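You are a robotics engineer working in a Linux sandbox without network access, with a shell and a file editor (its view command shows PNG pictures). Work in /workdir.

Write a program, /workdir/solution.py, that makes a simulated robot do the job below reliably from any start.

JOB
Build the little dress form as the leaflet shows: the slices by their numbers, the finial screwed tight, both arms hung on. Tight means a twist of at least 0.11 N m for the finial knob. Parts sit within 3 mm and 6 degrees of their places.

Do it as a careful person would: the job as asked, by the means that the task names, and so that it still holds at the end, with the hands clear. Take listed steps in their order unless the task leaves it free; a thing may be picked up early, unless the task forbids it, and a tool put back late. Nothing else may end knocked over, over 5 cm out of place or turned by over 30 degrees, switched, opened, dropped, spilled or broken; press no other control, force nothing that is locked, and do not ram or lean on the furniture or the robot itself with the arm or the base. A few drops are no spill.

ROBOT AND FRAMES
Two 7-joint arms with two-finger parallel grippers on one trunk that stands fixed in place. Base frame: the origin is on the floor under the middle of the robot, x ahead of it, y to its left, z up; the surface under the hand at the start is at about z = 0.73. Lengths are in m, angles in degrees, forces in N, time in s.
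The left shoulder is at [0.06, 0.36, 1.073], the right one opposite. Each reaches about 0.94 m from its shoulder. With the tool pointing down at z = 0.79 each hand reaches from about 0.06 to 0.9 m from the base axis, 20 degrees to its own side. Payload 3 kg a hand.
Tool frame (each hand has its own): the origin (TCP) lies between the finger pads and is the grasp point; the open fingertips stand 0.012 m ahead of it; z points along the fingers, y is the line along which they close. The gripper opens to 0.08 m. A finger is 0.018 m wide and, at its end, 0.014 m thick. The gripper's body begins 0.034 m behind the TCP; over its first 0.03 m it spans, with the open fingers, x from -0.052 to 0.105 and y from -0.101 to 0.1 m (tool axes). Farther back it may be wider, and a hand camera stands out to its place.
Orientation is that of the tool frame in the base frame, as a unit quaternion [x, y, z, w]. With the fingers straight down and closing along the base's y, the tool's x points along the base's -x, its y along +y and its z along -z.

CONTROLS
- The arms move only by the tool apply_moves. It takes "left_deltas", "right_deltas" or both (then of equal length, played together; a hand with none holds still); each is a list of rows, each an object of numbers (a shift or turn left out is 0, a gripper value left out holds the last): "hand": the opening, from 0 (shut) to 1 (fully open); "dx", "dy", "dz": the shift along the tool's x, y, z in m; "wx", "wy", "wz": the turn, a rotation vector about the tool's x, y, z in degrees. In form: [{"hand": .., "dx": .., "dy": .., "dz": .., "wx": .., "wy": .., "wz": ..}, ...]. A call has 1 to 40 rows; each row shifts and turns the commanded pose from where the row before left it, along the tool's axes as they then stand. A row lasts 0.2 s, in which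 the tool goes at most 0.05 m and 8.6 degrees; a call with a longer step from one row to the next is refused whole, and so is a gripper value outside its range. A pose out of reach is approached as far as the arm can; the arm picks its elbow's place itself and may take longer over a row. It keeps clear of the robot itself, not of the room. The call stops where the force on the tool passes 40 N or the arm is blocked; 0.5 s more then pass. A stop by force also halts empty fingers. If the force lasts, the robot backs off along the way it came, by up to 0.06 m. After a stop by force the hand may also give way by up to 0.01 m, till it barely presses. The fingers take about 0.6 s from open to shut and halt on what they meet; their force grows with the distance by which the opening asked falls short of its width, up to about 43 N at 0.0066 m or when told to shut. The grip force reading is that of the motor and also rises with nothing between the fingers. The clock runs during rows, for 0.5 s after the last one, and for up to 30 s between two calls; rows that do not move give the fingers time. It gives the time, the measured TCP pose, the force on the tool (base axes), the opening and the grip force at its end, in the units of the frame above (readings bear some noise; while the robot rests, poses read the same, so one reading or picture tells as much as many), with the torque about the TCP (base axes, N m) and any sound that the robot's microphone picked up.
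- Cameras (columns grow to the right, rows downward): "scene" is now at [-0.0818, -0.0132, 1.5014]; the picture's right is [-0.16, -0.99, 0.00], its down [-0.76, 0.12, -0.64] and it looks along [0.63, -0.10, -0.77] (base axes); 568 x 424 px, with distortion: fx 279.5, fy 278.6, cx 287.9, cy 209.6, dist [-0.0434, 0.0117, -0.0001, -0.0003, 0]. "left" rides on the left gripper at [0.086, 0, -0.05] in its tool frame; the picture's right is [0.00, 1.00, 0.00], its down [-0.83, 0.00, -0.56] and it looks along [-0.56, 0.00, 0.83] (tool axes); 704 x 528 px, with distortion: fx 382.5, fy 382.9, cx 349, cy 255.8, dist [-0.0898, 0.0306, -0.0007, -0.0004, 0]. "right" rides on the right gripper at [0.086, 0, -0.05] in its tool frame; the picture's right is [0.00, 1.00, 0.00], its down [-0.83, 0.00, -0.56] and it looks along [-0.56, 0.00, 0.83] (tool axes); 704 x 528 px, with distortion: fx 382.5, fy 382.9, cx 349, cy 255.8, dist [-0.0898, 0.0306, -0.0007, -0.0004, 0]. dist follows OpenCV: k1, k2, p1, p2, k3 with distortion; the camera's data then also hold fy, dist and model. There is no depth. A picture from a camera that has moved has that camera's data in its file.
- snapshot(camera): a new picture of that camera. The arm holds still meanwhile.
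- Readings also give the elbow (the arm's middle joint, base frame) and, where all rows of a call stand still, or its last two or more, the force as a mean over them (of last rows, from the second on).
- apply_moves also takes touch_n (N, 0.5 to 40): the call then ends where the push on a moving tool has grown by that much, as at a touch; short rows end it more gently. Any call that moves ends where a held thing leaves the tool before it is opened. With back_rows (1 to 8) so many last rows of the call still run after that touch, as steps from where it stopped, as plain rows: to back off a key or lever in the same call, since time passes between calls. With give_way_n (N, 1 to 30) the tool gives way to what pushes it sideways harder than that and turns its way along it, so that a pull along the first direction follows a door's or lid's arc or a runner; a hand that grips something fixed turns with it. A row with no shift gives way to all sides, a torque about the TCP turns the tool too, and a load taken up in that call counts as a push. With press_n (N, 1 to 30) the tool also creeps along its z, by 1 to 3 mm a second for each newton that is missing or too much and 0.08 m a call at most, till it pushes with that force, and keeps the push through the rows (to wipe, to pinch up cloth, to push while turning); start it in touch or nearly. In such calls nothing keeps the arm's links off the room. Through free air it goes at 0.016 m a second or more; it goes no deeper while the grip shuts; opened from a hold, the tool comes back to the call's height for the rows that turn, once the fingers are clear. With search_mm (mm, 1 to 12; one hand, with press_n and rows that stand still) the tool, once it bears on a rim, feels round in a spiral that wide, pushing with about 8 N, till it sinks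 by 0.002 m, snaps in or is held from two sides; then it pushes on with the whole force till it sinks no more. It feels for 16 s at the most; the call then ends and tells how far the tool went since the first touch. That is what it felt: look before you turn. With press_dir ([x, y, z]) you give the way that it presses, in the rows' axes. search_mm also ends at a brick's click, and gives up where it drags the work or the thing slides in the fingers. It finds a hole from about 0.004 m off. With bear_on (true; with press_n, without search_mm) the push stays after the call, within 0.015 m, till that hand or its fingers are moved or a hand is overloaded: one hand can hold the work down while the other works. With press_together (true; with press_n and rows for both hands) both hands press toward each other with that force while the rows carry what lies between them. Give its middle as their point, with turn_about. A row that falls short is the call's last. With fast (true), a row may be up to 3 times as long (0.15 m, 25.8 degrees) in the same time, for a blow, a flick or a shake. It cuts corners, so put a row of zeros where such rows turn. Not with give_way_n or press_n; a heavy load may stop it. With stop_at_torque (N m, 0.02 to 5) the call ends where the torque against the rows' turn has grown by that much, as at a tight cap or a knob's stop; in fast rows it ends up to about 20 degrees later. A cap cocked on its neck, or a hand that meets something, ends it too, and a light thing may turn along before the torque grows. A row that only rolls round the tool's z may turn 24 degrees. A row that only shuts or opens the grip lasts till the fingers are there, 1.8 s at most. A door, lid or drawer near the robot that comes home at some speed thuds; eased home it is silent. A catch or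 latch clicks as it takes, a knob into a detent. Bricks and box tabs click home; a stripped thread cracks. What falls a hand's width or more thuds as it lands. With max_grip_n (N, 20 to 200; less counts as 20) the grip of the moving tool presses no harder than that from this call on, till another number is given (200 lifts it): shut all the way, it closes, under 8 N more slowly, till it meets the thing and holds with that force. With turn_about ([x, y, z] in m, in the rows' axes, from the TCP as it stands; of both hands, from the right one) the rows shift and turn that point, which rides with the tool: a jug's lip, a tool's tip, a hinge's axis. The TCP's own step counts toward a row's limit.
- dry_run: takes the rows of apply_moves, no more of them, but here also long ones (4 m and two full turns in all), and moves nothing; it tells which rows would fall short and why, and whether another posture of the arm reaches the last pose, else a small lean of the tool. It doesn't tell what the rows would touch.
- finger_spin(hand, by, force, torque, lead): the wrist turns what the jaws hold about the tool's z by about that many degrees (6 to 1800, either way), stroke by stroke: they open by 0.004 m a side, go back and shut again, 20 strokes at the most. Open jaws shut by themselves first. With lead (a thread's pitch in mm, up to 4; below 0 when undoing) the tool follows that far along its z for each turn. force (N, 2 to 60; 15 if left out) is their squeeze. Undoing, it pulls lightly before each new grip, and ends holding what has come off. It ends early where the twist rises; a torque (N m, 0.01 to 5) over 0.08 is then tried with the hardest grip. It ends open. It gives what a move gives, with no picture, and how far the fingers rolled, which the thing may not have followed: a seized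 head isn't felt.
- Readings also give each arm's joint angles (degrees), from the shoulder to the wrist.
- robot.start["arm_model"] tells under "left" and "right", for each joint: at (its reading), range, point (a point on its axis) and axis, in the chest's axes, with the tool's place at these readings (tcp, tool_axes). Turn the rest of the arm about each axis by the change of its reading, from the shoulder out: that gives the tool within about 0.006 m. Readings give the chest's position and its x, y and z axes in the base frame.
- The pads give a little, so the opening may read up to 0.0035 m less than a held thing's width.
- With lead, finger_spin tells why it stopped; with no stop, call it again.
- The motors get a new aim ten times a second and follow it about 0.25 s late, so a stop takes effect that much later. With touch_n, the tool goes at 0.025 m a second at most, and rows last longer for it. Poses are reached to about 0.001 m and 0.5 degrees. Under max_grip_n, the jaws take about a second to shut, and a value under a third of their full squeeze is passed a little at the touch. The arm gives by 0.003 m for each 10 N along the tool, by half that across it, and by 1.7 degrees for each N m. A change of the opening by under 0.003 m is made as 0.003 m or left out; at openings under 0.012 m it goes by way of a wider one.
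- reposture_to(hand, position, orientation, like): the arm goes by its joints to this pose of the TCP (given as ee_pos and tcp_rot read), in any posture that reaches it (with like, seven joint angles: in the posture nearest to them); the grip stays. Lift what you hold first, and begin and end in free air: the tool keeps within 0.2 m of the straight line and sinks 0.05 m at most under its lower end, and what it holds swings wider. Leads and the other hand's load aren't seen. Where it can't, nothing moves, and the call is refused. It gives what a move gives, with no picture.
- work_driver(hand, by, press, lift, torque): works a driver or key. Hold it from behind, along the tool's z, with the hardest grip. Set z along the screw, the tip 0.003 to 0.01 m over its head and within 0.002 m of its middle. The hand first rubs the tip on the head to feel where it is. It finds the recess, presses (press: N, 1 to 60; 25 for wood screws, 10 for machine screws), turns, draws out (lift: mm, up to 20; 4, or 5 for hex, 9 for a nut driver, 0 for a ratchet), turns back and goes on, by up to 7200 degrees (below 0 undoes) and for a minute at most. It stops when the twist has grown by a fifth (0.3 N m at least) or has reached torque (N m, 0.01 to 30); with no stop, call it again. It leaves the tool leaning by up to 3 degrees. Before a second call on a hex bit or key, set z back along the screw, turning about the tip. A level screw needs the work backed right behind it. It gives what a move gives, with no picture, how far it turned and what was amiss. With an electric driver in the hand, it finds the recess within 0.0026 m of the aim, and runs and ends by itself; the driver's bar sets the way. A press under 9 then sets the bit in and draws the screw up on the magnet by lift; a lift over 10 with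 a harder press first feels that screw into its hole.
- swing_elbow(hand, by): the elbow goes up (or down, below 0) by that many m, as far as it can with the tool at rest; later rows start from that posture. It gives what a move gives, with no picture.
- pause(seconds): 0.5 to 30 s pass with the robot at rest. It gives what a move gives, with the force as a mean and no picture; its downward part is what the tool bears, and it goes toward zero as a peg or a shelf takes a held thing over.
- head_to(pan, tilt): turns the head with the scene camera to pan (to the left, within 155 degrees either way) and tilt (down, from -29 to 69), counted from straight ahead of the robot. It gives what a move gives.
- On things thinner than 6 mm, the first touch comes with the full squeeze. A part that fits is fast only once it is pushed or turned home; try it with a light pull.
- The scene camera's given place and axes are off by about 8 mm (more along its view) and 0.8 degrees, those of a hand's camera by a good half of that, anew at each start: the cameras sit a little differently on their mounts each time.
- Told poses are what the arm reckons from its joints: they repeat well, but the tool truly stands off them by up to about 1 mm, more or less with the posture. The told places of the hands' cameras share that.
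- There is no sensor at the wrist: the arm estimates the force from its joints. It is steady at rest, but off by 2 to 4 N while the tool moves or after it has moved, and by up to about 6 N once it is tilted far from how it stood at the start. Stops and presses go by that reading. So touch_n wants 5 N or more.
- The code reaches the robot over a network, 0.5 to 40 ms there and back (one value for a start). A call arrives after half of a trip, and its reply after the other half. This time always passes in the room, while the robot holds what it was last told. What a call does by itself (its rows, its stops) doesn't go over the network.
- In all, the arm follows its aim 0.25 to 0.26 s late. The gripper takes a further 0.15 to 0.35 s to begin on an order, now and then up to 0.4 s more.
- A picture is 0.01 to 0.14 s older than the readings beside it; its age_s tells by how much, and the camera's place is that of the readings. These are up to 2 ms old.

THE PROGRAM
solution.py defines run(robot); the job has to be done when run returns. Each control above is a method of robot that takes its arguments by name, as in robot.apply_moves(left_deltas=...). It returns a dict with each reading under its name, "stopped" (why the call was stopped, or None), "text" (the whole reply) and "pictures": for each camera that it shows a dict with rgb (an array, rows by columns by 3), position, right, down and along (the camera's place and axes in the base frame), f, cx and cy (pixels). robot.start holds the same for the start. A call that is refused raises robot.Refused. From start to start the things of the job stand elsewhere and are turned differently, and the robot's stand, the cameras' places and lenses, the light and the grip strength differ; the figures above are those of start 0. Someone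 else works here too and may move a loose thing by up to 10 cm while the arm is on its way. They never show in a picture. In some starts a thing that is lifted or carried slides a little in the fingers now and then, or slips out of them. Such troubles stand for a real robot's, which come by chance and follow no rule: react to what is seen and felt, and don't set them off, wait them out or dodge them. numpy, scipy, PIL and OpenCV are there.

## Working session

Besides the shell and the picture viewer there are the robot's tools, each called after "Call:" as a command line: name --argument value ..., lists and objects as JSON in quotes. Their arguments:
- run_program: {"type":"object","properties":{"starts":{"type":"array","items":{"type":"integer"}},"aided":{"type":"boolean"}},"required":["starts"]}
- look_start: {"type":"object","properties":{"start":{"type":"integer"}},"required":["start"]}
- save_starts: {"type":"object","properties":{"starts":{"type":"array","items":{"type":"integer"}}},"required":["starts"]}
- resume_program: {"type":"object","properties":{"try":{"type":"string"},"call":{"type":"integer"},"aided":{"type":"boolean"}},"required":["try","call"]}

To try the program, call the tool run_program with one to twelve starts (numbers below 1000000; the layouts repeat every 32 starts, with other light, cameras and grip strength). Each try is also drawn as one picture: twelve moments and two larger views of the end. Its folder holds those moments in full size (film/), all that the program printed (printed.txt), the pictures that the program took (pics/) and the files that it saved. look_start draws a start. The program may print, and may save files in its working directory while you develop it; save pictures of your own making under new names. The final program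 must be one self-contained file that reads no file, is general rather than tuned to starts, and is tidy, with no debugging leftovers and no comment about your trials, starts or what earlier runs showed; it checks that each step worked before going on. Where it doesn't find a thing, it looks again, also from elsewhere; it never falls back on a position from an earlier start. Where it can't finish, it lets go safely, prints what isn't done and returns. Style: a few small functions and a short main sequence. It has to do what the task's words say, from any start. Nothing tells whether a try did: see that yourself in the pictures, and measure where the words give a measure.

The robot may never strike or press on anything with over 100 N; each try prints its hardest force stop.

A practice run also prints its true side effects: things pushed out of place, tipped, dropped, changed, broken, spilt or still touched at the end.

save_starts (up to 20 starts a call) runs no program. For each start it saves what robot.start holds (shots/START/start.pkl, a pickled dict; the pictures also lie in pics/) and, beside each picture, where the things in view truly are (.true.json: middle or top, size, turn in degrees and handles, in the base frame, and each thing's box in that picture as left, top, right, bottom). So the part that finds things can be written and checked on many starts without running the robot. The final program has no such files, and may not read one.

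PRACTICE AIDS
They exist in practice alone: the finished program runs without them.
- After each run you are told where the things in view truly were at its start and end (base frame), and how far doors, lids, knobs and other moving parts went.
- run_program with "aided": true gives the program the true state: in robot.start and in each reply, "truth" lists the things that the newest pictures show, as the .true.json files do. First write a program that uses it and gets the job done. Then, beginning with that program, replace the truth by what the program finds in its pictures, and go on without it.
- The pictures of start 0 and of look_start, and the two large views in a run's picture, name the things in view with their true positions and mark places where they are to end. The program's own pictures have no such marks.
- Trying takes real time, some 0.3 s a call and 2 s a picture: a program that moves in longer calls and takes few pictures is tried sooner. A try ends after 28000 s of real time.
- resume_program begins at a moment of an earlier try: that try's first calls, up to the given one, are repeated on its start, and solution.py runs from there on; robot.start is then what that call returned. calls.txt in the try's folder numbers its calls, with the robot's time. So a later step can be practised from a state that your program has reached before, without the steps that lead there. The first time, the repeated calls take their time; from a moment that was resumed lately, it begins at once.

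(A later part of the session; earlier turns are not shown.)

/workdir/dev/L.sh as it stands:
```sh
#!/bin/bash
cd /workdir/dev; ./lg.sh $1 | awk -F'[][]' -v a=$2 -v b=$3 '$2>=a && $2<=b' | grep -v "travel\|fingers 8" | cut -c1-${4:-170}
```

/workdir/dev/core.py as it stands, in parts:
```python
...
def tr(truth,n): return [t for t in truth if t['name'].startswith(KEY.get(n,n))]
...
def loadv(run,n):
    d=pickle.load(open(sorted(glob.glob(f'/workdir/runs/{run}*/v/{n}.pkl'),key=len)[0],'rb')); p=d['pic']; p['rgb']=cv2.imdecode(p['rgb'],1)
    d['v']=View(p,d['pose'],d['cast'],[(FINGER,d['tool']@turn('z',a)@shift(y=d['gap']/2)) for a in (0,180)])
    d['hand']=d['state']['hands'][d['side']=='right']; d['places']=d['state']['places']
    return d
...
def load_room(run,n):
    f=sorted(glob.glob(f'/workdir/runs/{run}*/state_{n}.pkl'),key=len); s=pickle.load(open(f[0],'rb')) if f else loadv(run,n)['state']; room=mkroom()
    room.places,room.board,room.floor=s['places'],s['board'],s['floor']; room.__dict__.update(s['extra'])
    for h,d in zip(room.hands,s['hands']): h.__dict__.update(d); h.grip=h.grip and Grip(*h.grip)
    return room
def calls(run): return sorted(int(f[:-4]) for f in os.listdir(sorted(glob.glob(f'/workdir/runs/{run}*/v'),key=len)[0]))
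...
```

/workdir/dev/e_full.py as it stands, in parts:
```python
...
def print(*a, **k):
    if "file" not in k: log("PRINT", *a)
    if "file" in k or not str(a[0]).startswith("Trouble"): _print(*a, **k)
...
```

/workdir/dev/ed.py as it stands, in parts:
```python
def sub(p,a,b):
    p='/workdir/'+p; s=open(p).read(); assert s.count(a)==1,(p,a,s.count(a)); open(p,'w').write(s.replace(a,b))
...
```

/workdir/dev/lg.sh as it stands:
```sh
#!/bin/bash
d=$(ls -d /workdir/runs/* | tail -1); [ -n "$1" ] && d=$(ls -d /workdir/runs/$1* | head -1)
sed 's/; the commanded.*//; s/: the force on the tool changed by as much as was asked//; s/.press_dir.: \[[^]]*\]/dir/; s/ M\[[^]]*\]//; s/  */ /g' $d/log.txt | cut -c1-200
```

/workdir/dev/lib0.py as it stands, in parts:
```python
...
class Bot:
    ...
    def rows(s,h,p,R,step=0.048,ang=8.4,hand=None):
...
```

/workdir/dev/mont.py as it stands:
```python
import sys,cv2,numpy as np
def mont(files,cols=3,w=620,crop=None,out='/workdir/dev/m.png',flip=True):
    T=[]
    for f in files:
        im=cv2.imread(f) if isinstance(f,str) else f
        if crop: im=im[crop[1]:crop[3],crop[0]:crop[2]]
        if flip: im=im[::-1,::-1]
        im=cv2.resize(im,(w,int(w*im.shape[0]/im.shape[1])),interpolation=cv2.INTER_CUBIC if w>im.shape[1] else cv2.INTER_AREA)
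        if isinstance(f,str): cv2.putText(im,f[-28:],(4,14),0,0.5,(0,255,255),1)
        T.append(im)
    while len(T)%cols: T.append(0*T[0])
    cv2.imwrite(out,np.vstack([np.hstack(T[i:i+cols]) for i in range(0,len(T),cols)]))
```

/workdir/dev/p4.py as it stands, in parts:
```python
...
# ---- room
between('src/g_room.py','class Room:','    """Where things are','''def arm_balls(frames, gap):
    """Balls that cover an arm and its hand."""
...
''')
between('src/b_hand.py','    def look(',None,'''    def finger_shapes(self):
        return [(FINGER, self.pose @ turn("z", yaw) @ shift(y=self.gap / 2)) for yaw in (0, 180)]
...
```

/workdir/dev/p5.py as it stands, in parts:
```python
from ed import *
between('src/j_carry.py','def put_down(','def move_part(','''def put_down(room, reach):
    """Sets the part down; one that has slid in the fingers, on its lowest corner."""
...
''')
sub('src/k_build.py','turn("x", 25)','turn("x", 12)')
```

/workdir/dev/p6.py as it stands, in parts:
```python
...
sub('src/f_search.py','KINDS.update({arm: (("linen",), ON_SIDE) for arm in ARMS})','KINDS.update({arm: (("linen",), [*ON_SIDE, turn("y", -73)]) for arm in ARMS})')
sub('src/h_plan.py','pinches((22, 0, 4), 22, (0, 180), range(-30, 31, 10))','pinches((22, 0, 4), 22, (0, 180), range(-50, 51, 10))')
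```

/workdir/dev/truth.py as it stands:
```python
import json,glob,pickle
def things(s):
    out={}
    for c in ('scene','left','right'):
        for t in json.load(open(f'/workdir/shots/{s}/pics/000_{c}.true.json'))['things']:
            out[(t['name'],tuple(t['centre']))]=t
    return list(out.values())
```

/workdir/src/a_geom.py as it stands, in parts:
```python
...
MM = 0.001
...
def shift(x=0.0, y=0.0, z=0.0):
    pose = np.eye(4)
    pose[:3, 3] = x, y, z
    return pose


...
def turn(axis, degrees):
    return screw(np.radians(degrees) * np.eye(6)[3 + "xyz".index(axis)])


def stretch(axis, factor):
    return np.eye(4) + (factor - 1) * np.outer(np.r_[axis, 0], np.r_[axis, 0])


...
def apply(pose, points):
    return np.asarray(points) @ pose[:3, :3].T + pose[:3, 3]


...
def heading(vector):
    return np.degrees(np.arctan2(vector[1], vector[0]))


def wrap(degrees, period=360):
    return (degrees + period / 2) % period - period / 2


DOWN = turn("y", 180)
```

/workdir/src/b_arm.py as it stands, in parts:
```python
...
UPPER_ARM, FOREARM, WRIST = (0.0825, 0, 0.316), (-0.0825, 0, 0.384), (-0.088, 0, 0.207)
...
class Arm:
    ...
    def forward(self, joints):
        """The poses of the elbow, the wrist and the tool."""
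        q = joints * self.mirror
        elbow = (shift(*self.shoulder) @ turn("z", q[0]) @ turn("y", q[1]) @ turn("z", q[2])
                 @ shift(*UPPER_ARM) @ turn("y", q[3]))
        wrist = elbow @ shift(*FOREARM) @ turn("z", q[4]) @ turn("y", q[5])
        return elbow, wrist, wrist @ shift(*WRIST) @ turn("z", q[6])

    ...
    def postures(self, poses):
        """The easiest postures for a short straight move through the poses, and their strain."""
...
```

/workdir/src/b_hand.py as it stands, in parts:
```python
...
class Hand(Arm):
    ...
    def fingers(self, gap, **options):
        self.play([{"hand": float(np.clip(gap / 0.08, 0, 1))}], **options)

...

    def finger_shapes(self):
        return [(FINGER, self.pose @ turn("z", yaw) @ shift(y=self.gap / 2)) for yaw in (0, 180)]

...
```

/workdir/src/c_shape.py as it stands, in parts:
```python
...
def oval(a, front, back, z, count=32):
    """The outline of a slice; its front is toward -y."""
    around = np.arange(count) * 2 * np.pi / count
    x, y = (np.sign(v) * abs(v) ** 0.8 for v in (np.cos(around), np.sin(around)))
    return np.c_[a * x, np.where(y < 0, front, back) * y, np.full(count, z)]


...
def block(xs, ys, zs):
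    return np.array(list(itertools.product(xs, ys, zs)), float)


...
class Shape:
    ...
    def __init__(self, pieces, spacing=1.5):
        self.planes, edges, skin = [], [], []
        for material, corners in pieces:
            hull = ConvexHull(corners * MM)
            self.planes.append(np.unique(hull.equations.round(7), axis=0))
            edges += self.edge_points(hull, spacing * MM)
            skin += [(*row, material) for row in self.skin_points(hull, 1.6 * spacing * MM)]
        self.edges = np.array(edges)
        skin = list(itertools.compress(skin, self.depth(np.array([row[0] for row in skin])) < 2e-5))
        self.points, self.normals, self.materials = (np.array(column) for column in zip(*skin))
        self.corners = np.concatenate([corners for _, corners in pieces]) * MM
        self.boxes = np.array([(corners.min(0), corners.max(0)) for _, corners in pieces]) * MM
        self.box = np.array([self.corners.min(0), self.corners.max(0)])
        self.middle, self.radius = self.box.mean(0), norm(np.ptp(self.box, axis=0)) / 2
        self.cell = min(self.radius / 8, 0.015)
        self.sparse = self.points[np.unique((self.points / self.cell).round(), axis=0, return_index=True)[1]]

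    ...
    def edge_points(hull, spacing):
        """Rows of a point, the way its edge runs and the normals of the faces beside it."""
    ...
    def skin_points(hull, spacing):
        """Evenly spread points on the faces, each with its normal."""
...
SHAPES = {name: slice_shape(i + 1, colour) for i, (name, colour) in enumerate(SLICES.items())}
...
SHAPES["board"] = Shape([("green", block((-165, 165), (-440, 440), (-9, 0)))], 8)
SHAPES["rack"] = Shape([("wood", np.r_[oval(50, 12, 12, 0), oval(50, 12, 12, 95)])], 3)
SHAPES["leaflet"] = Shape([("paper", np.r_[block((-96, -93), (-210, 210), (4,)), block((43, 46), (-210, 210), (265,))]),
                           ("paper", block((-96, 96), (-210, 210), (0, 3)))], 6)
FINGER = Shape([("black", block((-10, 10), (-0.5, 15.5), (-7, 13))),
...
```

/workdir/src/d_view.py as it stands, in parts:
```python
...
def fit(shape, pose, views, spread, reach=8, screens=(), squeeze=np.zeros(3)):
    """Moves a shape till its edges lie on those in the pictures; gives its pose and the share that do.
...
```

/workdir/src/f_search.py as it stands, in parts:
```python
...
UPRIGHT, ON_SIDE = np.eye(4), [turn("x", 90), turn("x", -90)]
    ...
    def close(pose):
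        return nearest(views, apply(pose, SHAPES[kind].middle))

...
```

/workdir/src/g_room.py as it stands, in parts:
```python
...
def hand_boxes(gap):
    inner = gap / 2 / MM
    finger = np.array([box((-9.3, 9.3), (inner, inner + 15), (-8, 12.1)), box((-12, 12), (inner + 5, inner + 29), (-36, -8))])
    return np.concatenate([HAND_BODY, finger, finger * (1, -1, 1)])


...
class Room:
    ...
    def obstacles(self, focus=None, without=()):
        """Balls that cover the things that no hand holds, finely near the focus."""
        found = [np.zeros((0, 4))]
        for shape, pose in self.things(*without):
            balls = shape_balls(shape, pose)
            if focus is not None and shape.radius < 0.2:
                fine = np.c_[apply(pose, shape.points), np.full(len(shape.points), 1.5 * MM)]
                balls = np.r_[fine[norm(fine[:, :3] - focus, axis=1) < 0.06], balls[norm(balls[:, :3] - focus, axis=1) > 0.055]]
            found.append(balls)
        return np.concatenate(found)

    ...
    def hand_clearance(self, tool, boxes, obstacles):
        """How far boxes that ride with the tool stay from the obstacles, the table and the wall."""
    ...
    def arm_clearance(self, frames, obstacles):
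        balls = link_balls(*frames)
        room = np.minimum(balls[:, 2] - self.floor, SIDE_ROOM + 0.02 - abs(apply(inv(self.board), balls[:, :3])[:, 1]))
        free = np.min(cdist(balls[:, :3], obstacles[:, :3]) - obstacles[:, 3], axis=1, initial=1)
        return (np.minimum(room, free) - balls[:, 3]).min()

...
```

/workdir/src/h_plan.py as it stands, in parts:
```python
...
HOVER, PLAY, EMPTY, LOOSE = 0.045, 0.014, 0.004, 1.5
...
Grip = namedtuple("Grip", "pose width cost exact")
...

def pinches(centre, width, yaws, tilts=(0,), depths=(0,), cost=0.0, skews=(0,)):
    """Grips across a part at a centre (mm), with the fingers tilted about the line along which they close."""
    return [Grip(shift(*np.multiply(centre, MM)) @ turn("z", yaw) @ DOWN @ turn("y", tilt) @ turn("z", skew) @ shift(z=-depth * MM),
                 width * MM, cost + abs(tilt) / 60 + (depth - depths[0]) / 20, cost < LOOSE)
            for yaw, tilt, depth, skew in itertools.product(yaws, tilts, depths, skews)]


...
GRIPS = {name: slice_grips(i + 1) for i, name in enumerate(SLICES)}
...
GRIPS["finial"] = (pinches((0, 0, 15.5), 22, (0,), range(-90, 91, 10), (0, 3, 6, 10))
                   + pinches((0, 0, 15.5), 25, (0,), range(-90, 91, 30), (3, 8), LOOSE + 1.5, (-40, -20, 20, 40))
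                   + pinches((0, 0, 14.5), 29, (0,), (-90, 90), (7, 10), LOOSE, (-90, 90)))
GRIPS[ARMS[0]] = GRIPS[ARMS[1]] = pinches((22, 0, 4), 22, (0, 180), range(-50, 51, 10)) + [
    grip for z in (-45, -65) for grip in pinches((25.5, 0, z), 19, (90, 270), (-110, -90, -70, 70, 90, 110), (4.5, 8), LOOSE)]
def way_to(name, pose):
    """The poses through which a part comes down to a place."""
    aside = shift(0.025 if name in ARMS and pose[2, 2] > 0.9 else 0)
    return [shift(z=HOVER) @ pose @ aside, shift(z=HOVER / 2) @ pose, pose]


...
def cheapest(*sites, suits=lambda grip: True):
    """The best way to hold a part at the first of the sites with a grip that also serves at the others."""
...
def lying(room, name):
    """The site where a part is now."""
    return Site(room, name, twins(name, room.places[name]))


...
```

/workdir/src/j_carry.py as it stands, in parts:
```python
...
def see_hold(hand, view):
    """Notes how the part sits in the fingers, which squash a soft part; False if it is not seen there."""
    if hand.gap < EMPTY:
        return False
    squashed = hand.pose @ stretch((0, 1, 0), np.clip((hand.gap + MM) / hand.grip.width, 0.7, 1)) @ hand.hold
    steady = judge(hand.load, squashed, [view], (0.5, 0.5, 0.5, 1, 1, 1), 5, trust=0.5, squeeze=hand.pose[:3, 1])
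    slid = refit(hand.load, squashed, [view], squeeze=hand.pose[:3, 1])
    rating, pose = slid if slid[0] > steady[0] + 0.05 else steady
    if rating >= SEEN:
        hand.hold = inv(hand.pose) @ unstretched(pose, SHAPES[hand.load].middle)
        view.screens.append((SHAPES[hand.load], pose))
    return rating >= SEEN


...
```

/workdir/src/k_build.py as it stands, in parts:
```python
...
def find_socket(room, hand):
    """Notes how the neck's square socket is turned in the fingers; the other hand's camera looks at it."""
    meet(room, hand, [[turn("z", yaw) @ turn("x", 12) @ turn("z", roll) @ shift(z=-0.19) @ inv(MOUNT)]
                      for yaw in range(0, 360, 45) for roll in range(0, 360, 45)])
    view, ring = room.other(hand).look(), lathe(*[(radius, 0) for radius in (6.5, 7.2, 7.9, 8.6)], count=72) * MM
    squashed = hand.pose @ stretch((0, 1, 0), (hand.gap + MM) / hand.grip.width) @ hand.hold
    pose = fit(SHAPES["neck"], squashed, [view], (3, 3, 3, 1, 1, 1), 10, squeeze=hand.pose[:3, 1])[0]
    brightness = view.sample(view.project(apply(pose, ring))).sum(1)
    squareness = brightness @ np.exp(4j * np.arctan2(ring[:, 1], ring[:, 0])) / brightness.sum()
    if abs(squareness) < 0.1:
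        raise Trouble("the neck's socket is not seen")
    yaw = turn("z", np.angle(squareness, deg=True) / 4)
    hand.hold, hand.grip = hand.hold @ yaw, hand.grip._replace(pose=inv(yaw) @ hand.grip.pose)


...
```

```bash
cd /workdir/dev; ls ../runs | tail -8; ./lg.sh 036_start8 | grep -n -i "force\|40 N" | head; ./lg.sh 036_start9 | grep -n "HEIGHT"; cat core.py | head -80; cat t15.py
```

```text
032_start1
033_start1
034_start0
035_start0
036_start0
036_start25
036_start8
036_start9
89:[85] apply_moves stopped in row 1 (right hand): the force on the tool passed its limit at 40 N (the readings are from after the stop)
101:[107] HEIGHT [ 0.5 0.7 -1.6]
135:[137] HEIGHT [ 0.2 -0.3 -2.4]
168:[168] HEIGHT [-0.4 0.1 -2.2]
202:[198] HEIGHT [ 0.1 0.3 -2.2]
235:[228] HEIGHT [-0.1 0.8 -3.1]
269:[258] HEIGHT [-0.5 0.7 -2.3]
301:[286] HEIGHT [ 0.4 0.1 -2.2]
334:[317] HEIGHT [ 0.1 -0.1 -2.1]
370:[357] HEIGHT [-1.4 0.7 -6.8]
399:[386] HEIGHT [-0.3 -0. -0.8]
433:[420] HEIGHT [-0. 0.4 -0.7]
512:[489] HEIGHT [ 0.4 0.1 -2. ]
543:[519] HEIGHT [0.1 0.8 3.6]
import glob,os,pickle,time,sys
_files=[f for f in sorted(glob.glob('/workdir/src/[a-y]_*.py'))]
exec(compile(''.join(open(f).read() for f in _files),'all','exec'))
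from mont import mont
np.set_printoptions(suppress=True,precision=2,linewidth=200)
def overlay(v,items,size=None,zoom=None,screens=(),out=600):
    """items: list of (shape,pose[,color])"""
    pts=[v.project(apply(it[1],v.outline(it[0],it[1],screens)[0])) for it in items]
    allp=np.concatenate(pts) if sum(map(len,pts)) else np.array([[0,0],[700,520.]])
    c=(allp.min(0)+allp.max(0))/2; s=size or np.ptp(allp,axis=0).max()*1.15+16; k=out/s
    A=np.array([[k,0,out/2-k*c[0]],[0,k,out/2-k*c[1]]])
    im=cv2.warpAffine(np.ascontiguousarray(v.rgb[...,::-1]).clip(0,255).astype(np.uint8),A,(out,out),flags=cv2.INTER_CUBIC)
    for it,p in zip(items,pts):
        for q in p: cv2.circle(im,tuple(int(round(x*8)) for x in A@np.r_[q,1]),8,it[2] if len(it)>2 else (255,255,0),-1,cv2.LINE_AA,3)
    return im
def tpose(t,name=None):
    sh=SHAPES[name]
    return shift(*t['centre'])@turn('z',t['yaw'])@shift(*-sh.middle)
def diff(a,b,shape=None):
    m=np.zeros(3) if shape is None else shape.middle
    return np.r_[(apply(a,m)-apply(b,m))*1e3,np.degrees(unscrew(a@inv(b))[3:])]
def tcp(l,h):
    T=shift(*l[h+'_ee_pos']); T[:3,:3]=Rotation.from_quat(l[h+'_tcp_rot']).as_matrix(); return T
def hand_view(h,pic,l,corr=np.eye(4)):
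    T=placed(told_pose(pic)@inv(MOUNT),np.array(l[h+'_ee_pos'])); g=l[h+'_finger_gap']/2
    return View(pic,T@MOUNT@corr,None,[(FINGER,T@turn('z',a)@shift(y=g)) for a in (0,180)])
KEY={'neck':'form neck','disc':'neck disc','stand':'dress form stand','arm':'form arm','board':'green work','leaflet':'dress form leaflet'}
def tr(truth,n): return [t for t in truth if t['name'].startswith(KEY.get(n,n))]
STARTS=[1,4,5,8,9,11,15,16,20,25,26,28]
def old_survey(s):
    out,truth=pickle.load(open(f'/workdir/runs/007_start{s}/survey.pkl','rb')); C=pickle.load(open('/workdir/dev/cal.pkl','rb'))[s]
    V=[hand_view(*o,C[o[0]+'c']) for o in out[1:]]; sv=View(out[0][1],told_pose(out[0][1])); B=C['leftB']
    sv.pose=B@inv(fit(SHAPES['board'],find_board([sv]),[sv],(20,20,10,1,1,2))[0])@sv.pose
    for W in (V[:5],V[5:],[sv]):
        c=colour_cast(W,B)
        for v in W: v.cast=c
    return sv,V,B,truth
def loadv(run,n):
    d=pickle.load(open(sorted(glob.glob(f'/workdir/runs/{run}*/v/{n}.pkl'),key=len)[0],'rb')); p=d['pic']; p['rgb']=cv2.imdecode(p['rgb'],1)
    d['v']=View(p,d['pose'],d['cast'],[(FINGER,d['tool']@turn('z',a)@shift(y=d['gap']/2)) for a in (0,180)])
    d['hand']=d['state']['hands'][d['side']=='right']; d['places']=d['state']['places']
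    return d
def mkhand(side):
    h=Hand.__new__(Hand); Arm.__init__(h,1 if side=='left' else -1); h.side=side; h.gap=.08; h.load=None; h.joints=h.rest; return h
def mkroom():
    R=Room.__new__(Room); R.hands=[mkhand('left'),mkhand('right')]; R.places,R.mounted,R.tried,R.begun={},[],Counter(),set(); return R
def load_room(run,n):
    f=sorted(glob.glob(f'/workdir/runs/{run}*/state_{n}.pkl'),key=len); s=pickle.load(open(f[0],'rb')) if f else loadv(run,n)['state']; room=mkroom()
    room.places,room.board,room.floor=s['places'],s['board'],s['floor']; room.__dict__.update(s['extra'])
    for h,d in zip(room.hands,s['hands']): h.__dict__.update(d); h.grip=h.grip and Grip(*h.grip)
    return room
def calls(run): return sorted(int(f[:-4]) for f in os.listdir(sorted(glob.glob(f'/workdir/runs/{run}*/v'),key=len)[0]))
def load_survey(run):
    C=calls(run); H=next(h for h in (loadv(run,n)['state']['hands'] for n in C[8:]) if h[1]['cast'] is not None); V=[]; T={}
    for n in C:
        d=loadv(run,n)
        if d['state']['hands'][1]['cast'] is not None and d['state']['floor']<.8: break
        h=H[d['side']=='right']; v=d['v']; v.pose=d['tool']@h['mount']; v.cast=h['cast']; V.append(v); T.update({t['name']:t for t in d['truth']})
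    return V,d['state']['board'],list(T.values())
from core import *
from truth import things
def room_of(s,rng):
    T=things(s); R=mkroom(); b=tr(T,'board')[0]
    B=shift(*b['centre'][:2],BOARD_Z)@turn('z',wrap(b['yaw'],90)); R.board=B; R.floor=BOARD_Z
    lf=tr(T,'leaflet'); R.places['leaflet']=shift(*lf[0]['centre'][:2],TABLE_Z)@turn('z',wrap(lf[0]['yaw'],90)) if lf else B@shift(.31,0,-.009)
    R.places['rack']=B@shift(.1,-.355)@turn('z',90)
    for i,a in enumerate(ARMS): R.places[a]=R.places['rack']@turn('z',180*i)@shift(.037,0,.095)
    for n in ['stand']+list(SLICES)+['neck','disc','finial']:
        t=tr(T,n)
        if not t: continue
        t=t[0]; rest=turn('y',t['tilt']) if t['tilt']>60 else np.eye(4)
        R.places[n]=settled(SHAPES[n],shift(*t['centre'])@turn('z',rng.uniform(0,360) if t['tilt']>60 else t['yaw'])@rest@shift(*-SHAPES[n].middle),B)
    R.places['disc']=B@shift(-.115,0,.0085)
    return R
def desc(r): 
    z=(r.pose@r.grip.pose); return '%s w%.0f t%.0f'%(r.hand.side[0],r.grip.width*1e3,np.degrees(np.arcsin(z[2,0])))
def carry(R,r,g,n):
    h=r.hand; R.route(h,r.joints); h.joints=r.joints; h.load=n; h.hold=inv(r.grip.pose); h.gap=r.grip.width
    try: R.route(h,g.joints); h.load=None; h.gap=.08; R.places[n]=g.pose; h.joints=g.joints; R.route(h,h.rest)
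    finally: h.joints=h.rest; h.load=None; h.gap=.08
if __name__=='__main__':
  for s in [int(a) for a in sys.argv[1:]] or range(32):
    R=room_of(s,np.random.default_rng(s)); o=[]; t0=time.time(); S=R.places['stand']
    if not serves(R,S):
        try: r=plan_stand(R); g=r[1].pose; o.append('STAND %s %s'%(diff(g,S)[[0,1,5]].round(),desc(r[0]))); carry(R,*r,'stand'); S=g
        except Trouble as e: o.append(str(e))
    for n in list(SEATS)[1:]:
        if n not in R.places: o.append(n+' unseen'); continue
        F=built_up_to(R,n,S)
        try:
            if not cheapest(lying(F,n)):
                r=plan_stopover(R,n,Site(F,n,seats(F,n))); o.append('PRE %s %s'%(n,desc(r[0]))); carry(R,*r,n)
        except Trouble as e: o.append('PRE %s FAIL %s'%(n,e))
    for n in list(SEATS)[1:]:
        if n in R.places:
          try:
            d=''; G=Site(R,n,seats(R,n)); r=cheapest(lying(R,n),G,suits=exact)
            if not r:
                r=plan_stopover(R,n,G); d=desc(r[0])+' => '; carry(R,*r,n); r=cheapest(lying(R,n),G,suits=exact)
            carry(R,*r,n); d+=desc(r[0])
            if '=>' in d: o.append('%s %s'%(n[:4],d))
          except Trouble as e: o.append('%s FAIL %s'%(n,e))
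        R.places[n]=S@SEATS[n]
        if n=='finial' and not cheapest(lying(R,n),suits=lambda g:g.cost==0): o.append('NO SPIN')
        if n in('finial',ARMS[1]) and not cheapest(lying(R,'neck')): o.append('NO NECK')
    print(s,'%.0fs'%(time.time()-t0),' | '.join(o),flush=True)
```

```bash
cd /workdir/dev; ./L.sh 036_start8 60 108 200; echo; ./L.sh 036_start9 318 362 200
```

```text
[62] judge stand 0.65 [-0.89 -1. 0.67 -0.01 0.03 0.14] T [ 0.4 -0.3 1.1] yaw 0.1 tilt 0.2/0
[62] judge stand 0.49 [-0.69 -2.45 0.23 1.87 0.06 -1.17] T [ 0.6 -1.8 0.7] yaw 178.8 tilt 1.7/0
[62] MARK done real 140
[62] STEP ['making room around the stand'] t 108
[62] MARK done real 143
[62] STEP ['mounting the hem'] t 108
[62] TAKE hem right w38 tilt 0 cost 0.37
[66] judge hem 0.82 [-0.51 0.26 -0.29 -0.29 -0.12 -0.03] T [ 0.6 -0.4 -0.1] yaw -0.1 tilt 0.4/0
[66] judge hem 0.43 [-1.19 0.58 -0.93 -0.2 0.62 0.15] T [-0.1 -0. -0.8] yaw -180.0 tilt 0.4/0
[67] fingers 52 {} F[ 2.8 -0.6 0.3] gap 51.8/0
[68] move r {} err [ 0.28 -0.34 0.13 0.35 0.3 -0.01] F[ 2.3 -0.2 0.1] gap 51.8/0
[69] move r {'touch_n': 8} err [-0.22 0.06 -0.07 0.06 0.01 -0.12] F[-0.1 1.1 1.4] gap 51.8/0
[70] fingers 0 {'max_grip_n': 30} F[-0.3 0.9 1.4] gap 33.6/23
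[71] move r {} err [ 0.18 0.26 0.33 0.06 0.01 -0.12] F[ 0.3 -0.4 0.7] gap 33.6/23
[73] judge hem 0.71 [-0.43 -0.03 0.01 0.35 0.74 0.06] T [-0.6 -0.1 0.1] yaw -0.1 tilt 0.3/0
[73] refit hem 0.71 s 0.926 [-0.72 0.06 -0.26 0.48 0.98 0.01] T [-0.9 -0. -0.2] yaw -0.1 tilt 0.6/0
[73] hold [ 0.07 0.16 0. -0. -0.78 -0.18]
[77] judge hem 0.70 [ 0.06 0.07 -0.02 -0.19 0.09 -0. ] T [-0.1 0.7 -0. ] yaw 0.2 tilt 0.1/0
[77] refit hem 0.70 s 0.919 [ 0.08 -0.06 0.12 -0.48 0.13 0.03] T [-0.1 0.6 0.1] yaw 0.2 tilt 0.1/0
[77] hold [-0.07 0.13 0.02 -0.09 -0.59 -0.18]
[77] judge stand 0.71 [ 0.01 0.35 0.53 -0.05 -0.03 0.37] T [ 0.4 -0. 1.7] yaw 0.5 tilt 0.3/0
[78] move r {} err [-0.33 0.26 -0.33 0.19 0.01 0.16] F[ 1.2 -1.4 0.6] gap 33.6/23
[80] judge hem 0.72 [ 0.05 0.07 -0.09 0.19 0.01 0. ] T [-0. 0.8 -0.7] yaw -0.4 tilt 0.3/0
[80] refit hem 0.69 s 0.924 [ 0.04 0.2 -0.22 0.33 0.02 0.03] T [-0. 0.9 -0.8] yaw -0.3 tilt 0.5/0
[80] hold [-0.08 0.14 0.11 -0.1 -0.78 -0.19]
[81] move r {} err [-0.33 0.17 -0.02 -0.19 0.1 0.16] F[ 0.7 -0.9 0.2] gap 33.6/23
[82] move r {'touch_n': 6} err [-0.43 -0.03 1.18 -0.19 0.1 0.16] F[ 0.8 -1. 3.4] gap 33.6/23
[83] fingers 40 {} F[ 0.6 -0.6 2.6] gap 40.0/1
[84] move r {'touch_n': 7} err [ 0.27 -0.23 0.88 -0.03 0.1 0.16] F[1. 0.1 3.7] gap 39.4/0
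[84] HEIGHT [ 0.3 -0.2 -2.1]
[85] apply_moves stopped in row 1 (right hand): the force on the tool passed its limit at 40 N (the readings are from after the stop)
[85] fingers 52 {} F[2.4 0.8 2.2] gap 51.5/0
[86] move r {} err [ 0.07 -0.73 0.48 -0.03 0.1 0.16] F[0.7 0.1 1.2] gap 51.5/0
[89] refit hem 0.72 s 1.000 [ 0.07 0.38 -1.04 -0.68 -0.18 0.51] T [ 0.5 -0.3 0.1] yaw 0.0 tilt 0.7/0
[89] SEATED hem True
[89] MARK done real 185
[89] STEP ['mounting the hip'] t 148
[89] TAKE hip left w38 tilt 1 cost 0.10
[96] judge hip 0.63 [-0.11 0.7 0.08 0.05 0.22 -0.13] T [ 0.2 -0.1 -0.2] yaw 0.1 tilt 0.7/0
[96] judge hip 0.35 [-0.32 -0.25 0.12 -0.13 0.32 -0.11] T [-0. -1.1 -0.2] yaw -179.9 tilt 0.9/0
[97] fingers 52 {} F[1.5 0.6 0.9] gap 51.8/0
[98] move l {} err [-0.1 -0.14 0.52 -0.21 -0.25 0.13] F[0.9 0.7 0.5] gap 51.8/0
[99] move l {'touch_n': 8} err [-0.4 -0.24 0.62 -0.21 -0.25 0.13] F[0.8 0.3 1.5] gap 51.8/0
[100] fingers 0 {'max_grip_n': 30} F[1.1 0.5 1.3] gap 33.0/23
[101] move l {} err [-0.5 -0.14 0.22 -0.12 -0.18 0.12] F[-0.6 -0.3 -0.5] gap 33.0/23
[103] judge hip 0.69 [-0.27 0.26 0.39 0.33 0.03 0.04] T [-0.1 0.1 -0.5] yaw 0.1 tilt 0.5/0
[103] refit hip 0.69 s 0.908 [-0.3 0.22 0.45 0.35 0.05 0.05] T [-0.1 0. -0.4] yaw 0.1 tilt 0.5/0
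[103] hold [-0.42 -0.09 0.33 -0.31 -0.38 0.09]
[108] judge hip 0.76 [ 0.08 0.04 0.05 0.12 -0.13 0.1 ] T [-0.7 -0.6 -0.5] yaw -0.4 tilt 0.7/1
[108] refit hip 0.74 s 0.908 [ 0.08 0.09 0.09 0.15 -0.15 0.13] T [-0.7 -0.5 -0.4] yaw -0.4 tilt 0.7/1
[108] hold [-0.42 -0.15 0.28 -0.45 -0.26 -0.01]
[108] judge hem 0.69 [-0.36 -0.13 -0.93 0.01 0. 0.59] T [ 0.1 -0.8 0.2] yaw 0.1 tilt 0.0/0

[318] fingers 26 {} F[-0.8 0.1 1.1] gap 25.5/0
[319] move r {} err [ 0.42 -0.06 -0.48 0.08 -0.03 -0.27] F[-1.5 1.6 -1.5] gap 25.8/0
[322] refit shoulder 0.71 s 1.000 [ 0.59 -0.1 -0.83 0.03 0.87 0.23] T [ 0.6 -0.4 0. ] yaw -0.3 tilt 0.9/0
[322] SEATED shoulder True
[322] MARK done real 552
[322] STEP ['mounting the neck'] t 467
[322] TAKE neck left w30 tilt -1 cost 0.01
[329] judge neck 0.63 [-0.09 -0.04 0.25 0.18 0.55 0.13] T [1. 0.7 1.8] yaw -142.6 tilt 0.0/0
[330] fingers 44 {} F[-1.3 -1.2 -0.3] gap 44.0/0
[331] move l {} err [ 0.39 -0.23 -0.08 0. 0.12 0.03] F[-1.7 -1.9 -1. ] gap 44.0/0
[332] move l {'touch_n': 8} err [ 0.29 -0.23 0.52 0. 0.12 0.03] F[-1.3 -3.1 0.5] gap 44.0/0
[333] fingers 0 {'max_grip_n': 30} F[-1.4 -3.1 0.5] gap 26.0/31
[334] move l {} err [0.39 0.17 0.42 0. 0.12 0.03] F[-1.1 -2.9 -1.1] gap 26.0/31
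[336] judge neck 0.77 [ 0.03 -0.03 -0.14 0.26 0.3 0.01] T [1.1 0.1 1.6] yaw -157.6 tilt 0.3/0
[336] refit neck 0.74 s 0.902 [ 0.21 -0.07 -0.27 0.38 0.47 0.1 ] T [1.3 0. 1.5] yaw -157.5 tilt 0.5/0
[336] hold [ 0.32 0.15 0.66 -0.22 0.23 0.02]
[351] judge neck 0.66 [ 0.01 -0.1 -0.09 0.07 0.1 0.07] T [0.3 0. 2.2] yaw -177.4 tilt 0.4/0
[351] refit neck 0.65 s 0.901 [ 0.13 -0.33 -0.24 0.12 0.1 0.72] T [ 0.4 -0.2 2. ] yaw -176.9 tilt 0.4/0
[351] hold [ 0.24 0.09 0.75 -0.16 0.33 -0.06]
[351] judge shoulder 0.64 [ 1.21 -0.57 1.04 0. 0. -0.12] T [ 1.2 -0.9 1.9] yaw -0.6 tilt 0.0/0
[352] move l {} err [-0.31 0.59 0.49 -0.2 -0.04 0.1 ] F[-1.5 -2.3 -1.3] gap 26.0/31
[354] judge neck 0.61 [ 0.04 -0.06 -0.04 0.02 0.01 0.04] T [ 1.4 -0.3 1.9] yaw -177.5 tilt 0.1/1
[354] refit neck 0.61 s 0.902 [ 0.1 -0.18 -0.12 0.04 0.01 0.47] T [ 1.5 -0.4 1.8] yaw -177.1 tilt 0.1/1
[354] hold [ 0.18 0.09 0.78 -0.16 0.35 -0.1 ]
[355] move l {} err [-0.28 0.53 0.55 -0.02 0.01 0.14] F[-1.5 -2.3 -1.3] gap 26.0/31
[356] apply_moves stopped in row 10 (left hand)
[356] move l {'touch_n': 6} err [ 0.02 0.03 11.05 -0.02 0.01 0.14] F[-1. -1.4 0.7] gap 28.3/31
[357] apply_moves the left tool went since the first touch: [-0.0012, 0.0008, -0.0055]
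[357] move l {'press_n': 10, 'search_mm': 2} err [ 0. 0. 0. -0. 0. 0.] F[ 2.4 -3.6 7.1] gap 29.7/31
[357] HEIGHT [-1.4 0.7 -6.8]
[358] fingers 44 {} F[-2.2 -1. 4.6] gap 43.1/0
[359] move l {} err [-0.18 0.53 -2.85 -0.14 0.48 -0.68] F[-1.6 -2.3 -0.6] gap 43.7/0
[362] refit neck 0.45 s 1.000 [-0.82 0.57 0.15 0.98 0.17 0.13] T [ 0.8 -0.3 2. ] yaw 177.5 tilt 1.0/0
[362] SEATED neck True
[362] MARK done real 706
[362] STEP ['mounting the disc'] t 544
[362] TAKE disc left w29 tilt -15 cost 0.52
```

```bash
cd /workdir/dev; ls ../runs/036_start25 | head -30; ./lg.sh 036_start25 | grep -v "travel\|judge" | head -50
```

```text
calls.txt
film
film.png
log.txt
pics
printed.txt
solution.py
state_37.pkl
state_40.pkl
state_82.pkl
v
[0] STEP ['finding the parts'] t 0
[37] search stand 0.72 T [-0.5 -0.1 0.6] yaw 0.3 tilt 0.2/0
[37] search hem 0.71 T [-0.1 -0.5 -0.8] yaw -0.3 tilt 0.1/0
[37] search hip 0.60 T [-0.3 0.9 -1.1] yaw -0.2 tilt 0.2/0
[37] search belly 0.68 T [ 0.3 -0.9 -0.7] yaw 0.6 tilt 0.2/0
[37] search waist 0.65 T [ 0.5 -0.3 -0.4] yaw -0.6 tilt 16.3/16
[37] search midriff 0.69 T [ 0.1 -0.5 -0.5] yaw 0.1 tilt 0.4/0
[37] search rib 0.65 T [ 0.7 0.5 -0.8] yaw -0.3 tilt 0.6/0
[37] search bust 0.78 T [ 0.3 0.2 -0.4] yaw -0.4 tilt 0.5/0
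[37] search shoulder 0.69 T [ 0.3 -0.2 -0.2] yaw -0.2 tilt 0.1/0
[37] search neck 0.73 T [ 0.1 -0. -0.3] yaw -40.1 tilt 0.2/0
[37] search finial 0.61 T [-0.5 -0.1 -0.4] yaw -95.5 tilt 84.5/90
[37] MARK done real 61
[37] STEP ['placing the stand'] t 47
[40] MARK done real 71
[40] STEP ['making room around the stand'] t 62
[40] PRINT Trouble: no grip is found for the finial
[42] PRINT Trouble: no grip is found for the finial
[51] PRINT Trouble: no grip is found for the finial
[60] PRINT Trouble: no grip is found for the finial
[69] PRINT Trouble: no grip is found for the finial
[78] PRINT Trouble: no grip is found for the finial
[78] STEP [] t 120
[82] MARK done real 138
[82] PRINT Not done: making room around the stand, mounting the hem, mounting the hip, mounting the belly, mounting the waist, mounting the midriff, mounting the rib, mounting the bust, mounting the s
```

View /workdir/runs/036_start25/film.png

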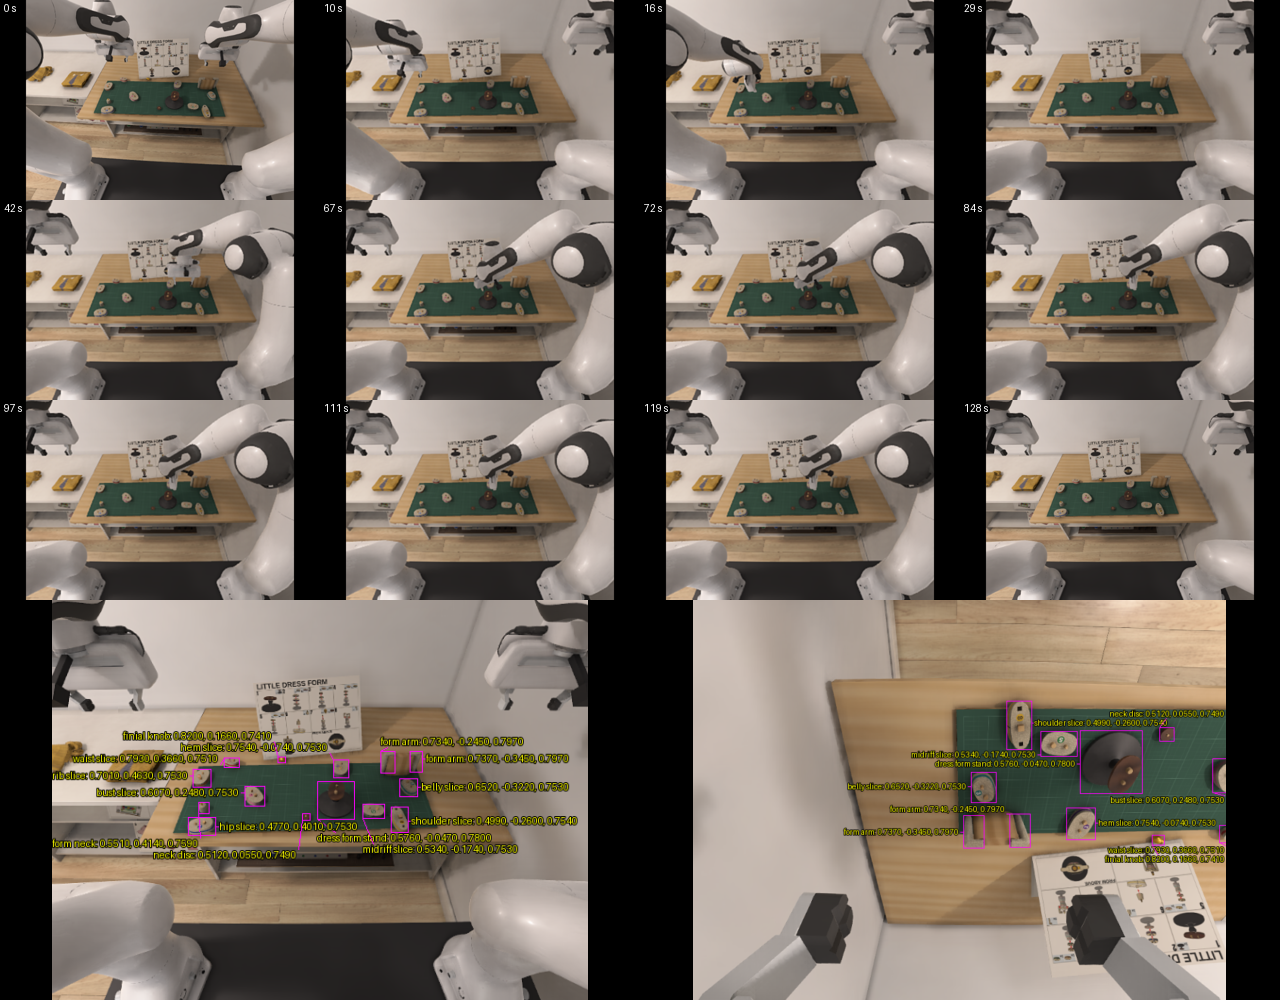

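```bash
cd /workdir/dev; cat > t43.py <<'E'
from core import *
room=load_room('036_start25',40)
for h in room.hands: h.joints=h.rest
name='finial'
print(apply(inv(room.board),room.places[name][:3,3]), room.places[name][:3,2], apply(inv(room.board),room.places['leaflet'][:3,3]), heading(room.places['leaflet'][:3,0]), room.places[name][:3,3], heading(room.board[:3,0]))
site=lying(room,name)
C=Counter(); rows=[]
for hand in room.hands:
  for grip in GRIPS[name]:
    for pose in site.poses:
        tool=pose@grip.pose
        wrist = norm(tool[:3, 3] - WRIST[2] * tool[:3, 2] - hand.shoulder)
        if tool[2, 2] > 0.1 or abs(tool[2, 1]) > 0.45: continue
        tools, boxes = [step @ grip.pose for step in way_to(name, pose)], hand_boxes(min(grip.width + PLAY, 0.08))
        c=min(room.hand_clearance(t,boxes,site.obstacles) for t in tools)
        if c<-3*MM: continue
        j,s=hand.postures(tools)
        a=room.arm_clearance(hand.forward(j[-1]),site.others) if j is not None else None
        rows.append((c,hand.side,grip.width,grip.cost,wrist,tool[:3,2],tool[:3,1],a))
rows.sort(key=lambda r:-r[0])
for r in rows[:40]: print('%.1f'%(r[0]*1e3),r[1],'w%.0f c%.1f wr %.2f'%(r[2]*1e3,r[3],r[4]),r[5],r[6],r[7])
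print(cheapest(site))
E
python3 t43.py
```

```text
[0.2  0.12 0.  ] [-0.49 -0.87  0.1 ] [ 0.32 -0.02 -0.01] 8.41973809339642 [0.83 0.18 0.74] 1.2586450472341848
-3.0 left w25 c4.2 wr 0.69 [ 0.59  0.16 -0.79] [ 0.45 -0.88  0.16] 0.0534830639195614
-3.0 right w25 c4.2 wr 0.82 [ 0.59  0.16 -0.79] [ 0.45 -0.88  0.16] None
None
```

```bash
cd /workdir/dev; cat ed.py; cat > p8.py <<'E'
from ed import *
sub('src/h_plan.py','''                   + pinches((0, 0, 15.5), 25, (0,), range(-90, 91, 30), (3, 8), LOOSE + 1.5, (-40, -20, 20, 40))
                   + pinches((0, 0, 14.5), 29, (0,), (-90, 90), (7, 10), LOOSE, (-90, 90)))
''','''                   + pinches((0, 0, 14.5), 29, (0,), (-90, 90), (7, 10), LOOSE, turn("y", 90))
                   + pinches((0, 0, 14.5), 27, range(0, 360, 15), range(-40, 41, 20), (3, 8), LOOSE + 3, turn("y", 90)))
''')
sub('src/h_plan.py','''def pinches(centre, width, yaws, tilts=(0,), depths=(0,), cost=0.0, skews=(0,)):
    """Grips across a part at a centre (mm), with the fingers tilted about the line along which they close."""
    return [Grip(shift(*np.multiply(centre, MM)) @ turn("z", yaw) @ DOWN @ turn("y", tilt) @ turn("z", skew) @ shift(z=-depth * MM),
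                 width * MM, cost + abs(tilt) / 60 + (depth - depths[0]) / 20, cost < LOOSE)
            for yaw, tilt, depth, skew in itertools.product(yaws, tilts, depths, skews)]
''','''def pinches(centre, width, yaws, tilts=(0,), depths=(0,), cost=0.0, side=UPRIGHT):
    """Grips across a part at a centre (mm), from above or another side, tilted about the line along which they close."""
    return [Grip(shift(*np.multiply(centre, MM)) @ side @ turn("z", yaw) @ DOWN @ turn("y", tilt) @ shift(z=-depth * MM),
                 width * MM, cost + abs(tilt) / 60 + (depth - depths[0]) / 20, cost < LOOSE)
            for yaw, tilt, depth in itertools.product(yaws, tilts, depths)]
''')
sub('src/h_plan.py','''pinches((0, 0, 14.5), 29, (0,), (-90, 90), (7, 10), LOOSE, turn("y", 90))''','''pinches((0, 0, 14.5), 29, (90, 270), (0,), (7, 10), LOOSE + 1.5, turn("y", 90))''')
E
python3 p8.py; time python3 t43.py
```

```text
def sub(p,a,b):
    p='/workdir/'+p; s=open(p).read(); assert s.count(a)==1,(p,a,s.count(a)); open(p,'w').write(s.replace(a,b))
def between(p,a,b,new):
    p='/workdir/'+p; s=open(p).read(); i=s.index(a); j=s.index(b,i+1) if b else len(s); open(p,'w').write(s[:i]+new+s[j:])
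[0.2  0.12 0.  ] [-0.49 -0.87  0.1 ] [ 0.32 -0.02 -0.01] 8.41973809339642 [0.83 0.18 0.74] 1.2586450472341848
-0.9 left w27 c5.4 wr 0.76 [ 0.2   0.15 -0.97] [0.05 0.98 0.17] 0.046427902901055
-0.9 right w27 c5.4 wr 0.88 [ 0.2   0.15 -0.97] [0.05 0.98 0.17] None
-1.0 left w27 c5.4 wr 0.67 [ 0.61 -0.06 -0.79] [ 0.02 -1.    0.08] 0.027751318863393992
-1.0 right w27 c5.4 wr 0.84 [ 0.61 -0.06 -0.79] [ 0.02 -1.    0.08] None
-1.6 left w27 c5.4 wr 0.69 [ 0.58  0.11 -0.81] [ 0.27 -0.96  0.07] 0.0494907942187514
-1.6 right w27 c5.4 wr 0.82 [ 0.58  0.11 -0.81] [ 0.27 -0.96  0.07] None
-1.7 left w27 c5.1 wr 0.74 [ 0.28  0.01 -0.96] [-0.27  0.96 -0.07] 0.05426514022768966
-1.7 right w27 c5.1 wr 0.88 [ 0.28  0.01 -0.96] [-0.27  0.96 -0.07] None
-2.6 left w27 c5.1 wr 0.73 [ 0.3  -0.07 -0.95] [-0.02  1.   -0.08] 0.05377117175230972
-2.6 right w27 c5.1 wr 0.89 [ 0.3  -0.07 -0.95] [-0.02  1.   -0.08] None
-2.8 left w27 c4.8 wr 0.75 [ 0.18 -0.21 -0.96] [-0.26  0.93 -0.25] 0.0367345262523279
-2.8 right w27 c4.8 wr 0.93 [ 0.18 -0.21 -0.96] [-0.26  0.93 -0.25] None
None
real	0m12.487s
user	0m13.210s
sys	0m0.108s
```

```bash
cd /workdir/dev; cat > p9.py <<'E'
from ed import *
sub('src/g_room.py','''            if focus is not None and shape.radius < 0.2:
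                fine = np.c_[apply(pose, shape.points), np.full(len(shape.points), 1.5 * MM)]
''','''            if focus is not None:
                fine = np.c_[apply(pose, shape.points), np.full(len(shape.points), shape.spacing)]
''')
sub('src/c_shape.py','''        self.planes, edges, skin = [], [], []
''','''        self.spacing, self.planes, edges, skin = spacing * MM, [], [], []
''')
sub('src/c_shape.py','''self.edge_points(hull, spacing * MM)''','''self.edge_points(hull, self.spacing)''')
sub('src/c_shape.py','''self.skin_points(hull, 1.6 * spacing * MM)''','''self.skin_points(hull, 1.6 * self.spacing)''')
sub('src/c_shape.py','''("paper", block((-96, 96), (-210, 210), (0, 3)))], 6)''','''("paper", block((-96, 96), (-210, 210), (0, 3)))], 5)''')
sub('src/c_shape.py','''oval(50, 12, 12, 95)])], 3)''','''oval(50, 12, 12, 95)])], 2)''')
sub('src/j_carry.py','''    squashed = hand.pose @ stretch((0, 1, 0), np.clip((hand.gap + MM) / hand.grip.width, 0.7, 1)) @ hand.hold
''','''    squashed = hand.squashed()
''')
sub('src/k_build.py','''    squashed = hand.pose @ stretch((0, 1, 0), (hand.gap + MM) / hand.grip.width) @ hand.hold
    pose = fit(SHAPES["neck"], squashed,''','''    pose = fit(SHAPES["neck"], hand.squashed(),''')
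sub('src/b_hand.py','''    def finger_shapes(self):''','''    def squashed(self):
        """The pose of the held part; one of linen and foam is narrower between the fingers."""
        least = 0.7 if "linen" in SHAPES[self.load].materials else 1
        return self.pose @ stretch((0, 1, 0), np.clip((self.gap + MM) / self.grip.width, least, 1)) @ self.hold

    def finger_shapes(self):''')
sub('src/j_carry.py','''"""Notes how the part sits in the fingers, which squash a soft part; False if it is not seen there."""''','''"""Notes how the part sits in the fingers; False if it is not seen there."""''')
E
python3 p9.py; time python3 t43.py; cat > t44.py <<'E'
from core import *
for d in sorted(glob.glob('/workdir/runs/03[0-6]*')):
    run=os.path.basename(d)
    try:
        C=calls(run); dd=[loadv(run,n) for n in C[:14]]
        pl=dd[-1]['places']; t=[tr(x['truth'],'leaflet') for x in dd]; t=[x[0] for x in t if x]
        print(run,((apply(pl['leaflet'],SHAPES['leaflet'].middle)-t[0]['centre'])*1e3).round(1),round(wrap(heading(pl['leaflet'][:3,0])-t[0]['yaw'],90),1),t[0]['size'])
    except Exception as e: print(run,repr(e)[:50])
E
python3 t44.py
```

```text
[0.2  0.12 0.  ] [-0.49 -0.87  0.1 ] [ 0.32 -0.02 -0.01] 8.41973809339642 [0.83 0.18 0.74] 1.2586450472341848
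2.1 left w27 c5.1 wr 0.74 [ 0.28  0.01 -0.96] [-0.27  0.96 -0.07] 0.05426514022768966
2.1 right w27 c5.1 wr 0.88 [ 0.28  0.01 -0.96] [-0.27  0.96 -0.07] None
1.0 left w27 c5.1 wr 0.73 [ 0.3  -0.07 -0.95] [-0.02  1.   -0.08] 0.053953312658955144
1.0 right w27 c5.1 wr 0.89 [ 0.3  -0.07 -0.95] [-0.02  1.   -0.08] None
-0.5 left w27 c5.4 wr 0.76 [ 0.2   0.15 -0.97] [0.05 0.98 0.17] 0.04628756979893103
-0.5 right w27 c5.4 wr 0.88 [ 0.2   0.15 -0.97] [0.05 0.98 0.17] None
-0.5 left w27 c5.4 wr 0.69 [ 0.58  0.11 -0.81] [ 0.27 -0.96  0.07] 0.0494907942187514
-0.5 right w27 c5.4 wr 0.82 [ 0.58  0.11 -0.81] [ 0.27 -0.96  0.07] None
-2.2 left w27 c5.4 wr 0.67 [ 0.61 -0.06 -0.79] [ 0.02 -1.    0.08] 0.027751318863393992
-2.2 right w27 c5.4 wr 0.84 [ 0.61 -0.06 -0.79] [ 0.02 -1.    0.08] None
-2.6 left w27 c4.8 wr 0.74 [ 0.28  0.01 -0.96] [-0.27  0.96 -0.07] 0.050772775438354234
-2.6 right w27 c4.8 wr 0.88 [ 0.28  0.01 -0.96] [-0.27  0.96 -0.07] None
-2.9 left w27 c4.8 wr 0.75 [ 0.18 -0.21 -0.96] [-0.01  0.98 -0.21] 0.03696994098703288
-2.9 right w27 c4.8 wr 0.93 [ 0.18 -0.21 -0.96] [-0.01  0.98 -0.21] None
-2.9 left w27 c4.8 wr 0.75 [ 0.18 -0.21 -0.96] [-0.26  0.93 -0.25] 0.03696994098703291
-2.9 right w27 c4.8 wr 0.93 [ 0.18 -0.21 -0.96] [-0.26  0.93 -0.25] None
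[Reach(hand=<core.Hand object at 0x7f090b647380>, grip=Grip(pose=array([[-0.34,  0.  , -0.94,  0.01],
       [ 0.66,  0.71, -0.24,  0.  ],
       [ 0.66, -0.71, -0.24,  0.02],
       [ 0.  ,  0.  ,  0.  ,  1.  ]]), width=0.027, cost=5.083333333333333, exact=False), pose=array([[ 0.05, -0.87, -0.49,  0.83],
       [ 0.08,  0.49, -0.87,  0.18],
       [ 1.  ,  0.  ,  0.1 ,  0.74],
       [ 0.  ,  0.  ,  0.  ,  1.  ]]), joints=array([20.05, 56.77, -6.66, 77.95, -0.  , 29.84, 33.6 ]), cost=np.float64(0.782097417616802))]
030_start1 [-2.6  1.8 -0.4] 0.6 [0.42, 0.193, 0.265]
030_start16 [-4.   0.4 -2.7] -0.1 [0.42, 0.193, 0.265]
030_start4 [-3.9  9.4 -6.8] 0.6 [0.42, 0.193, 0.265]
030_start8 [-26.9   1.3  -4.9] 1.5 [0.42, 0.193, 0.265]
031_start0 [-0.9 -0.4 -1.1] -0.1 [0.42, 0.193, 0.265]
032_start1 [-2.6  1.8 -0.4] 0.6 [0.42, 0.193, 0.265]
033_start1 [-2.6  1.8 -0.4] 0.6 [0.42, 0.193, 0.265]
034_start0 [-0.6 -0.2 -0.5] 0.3 [0.42, 0.193, 0.265]
035_start0 [-1.5 -0.2 -0.5] 0.1 [0.42, 0.193, 0.265]
036_start0 [-0.7 -0.4 -0.9] 0.2 [0.42, 0.193, 0.265]
036_start25 [-0.3 -0.5 -1.7] -0.6 [0.42, 0.193, 0.265]
036_start8 [-26.5   2.   -4.7] 1.5 [0.42, 0.193, 0.265]
036_start9 [-2.6 -3.1 -2.6] 0.7 [0.42, 0.193, 0.265]
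real	0m16.846s
user	0m17.599s
sys	0m0.118s
```

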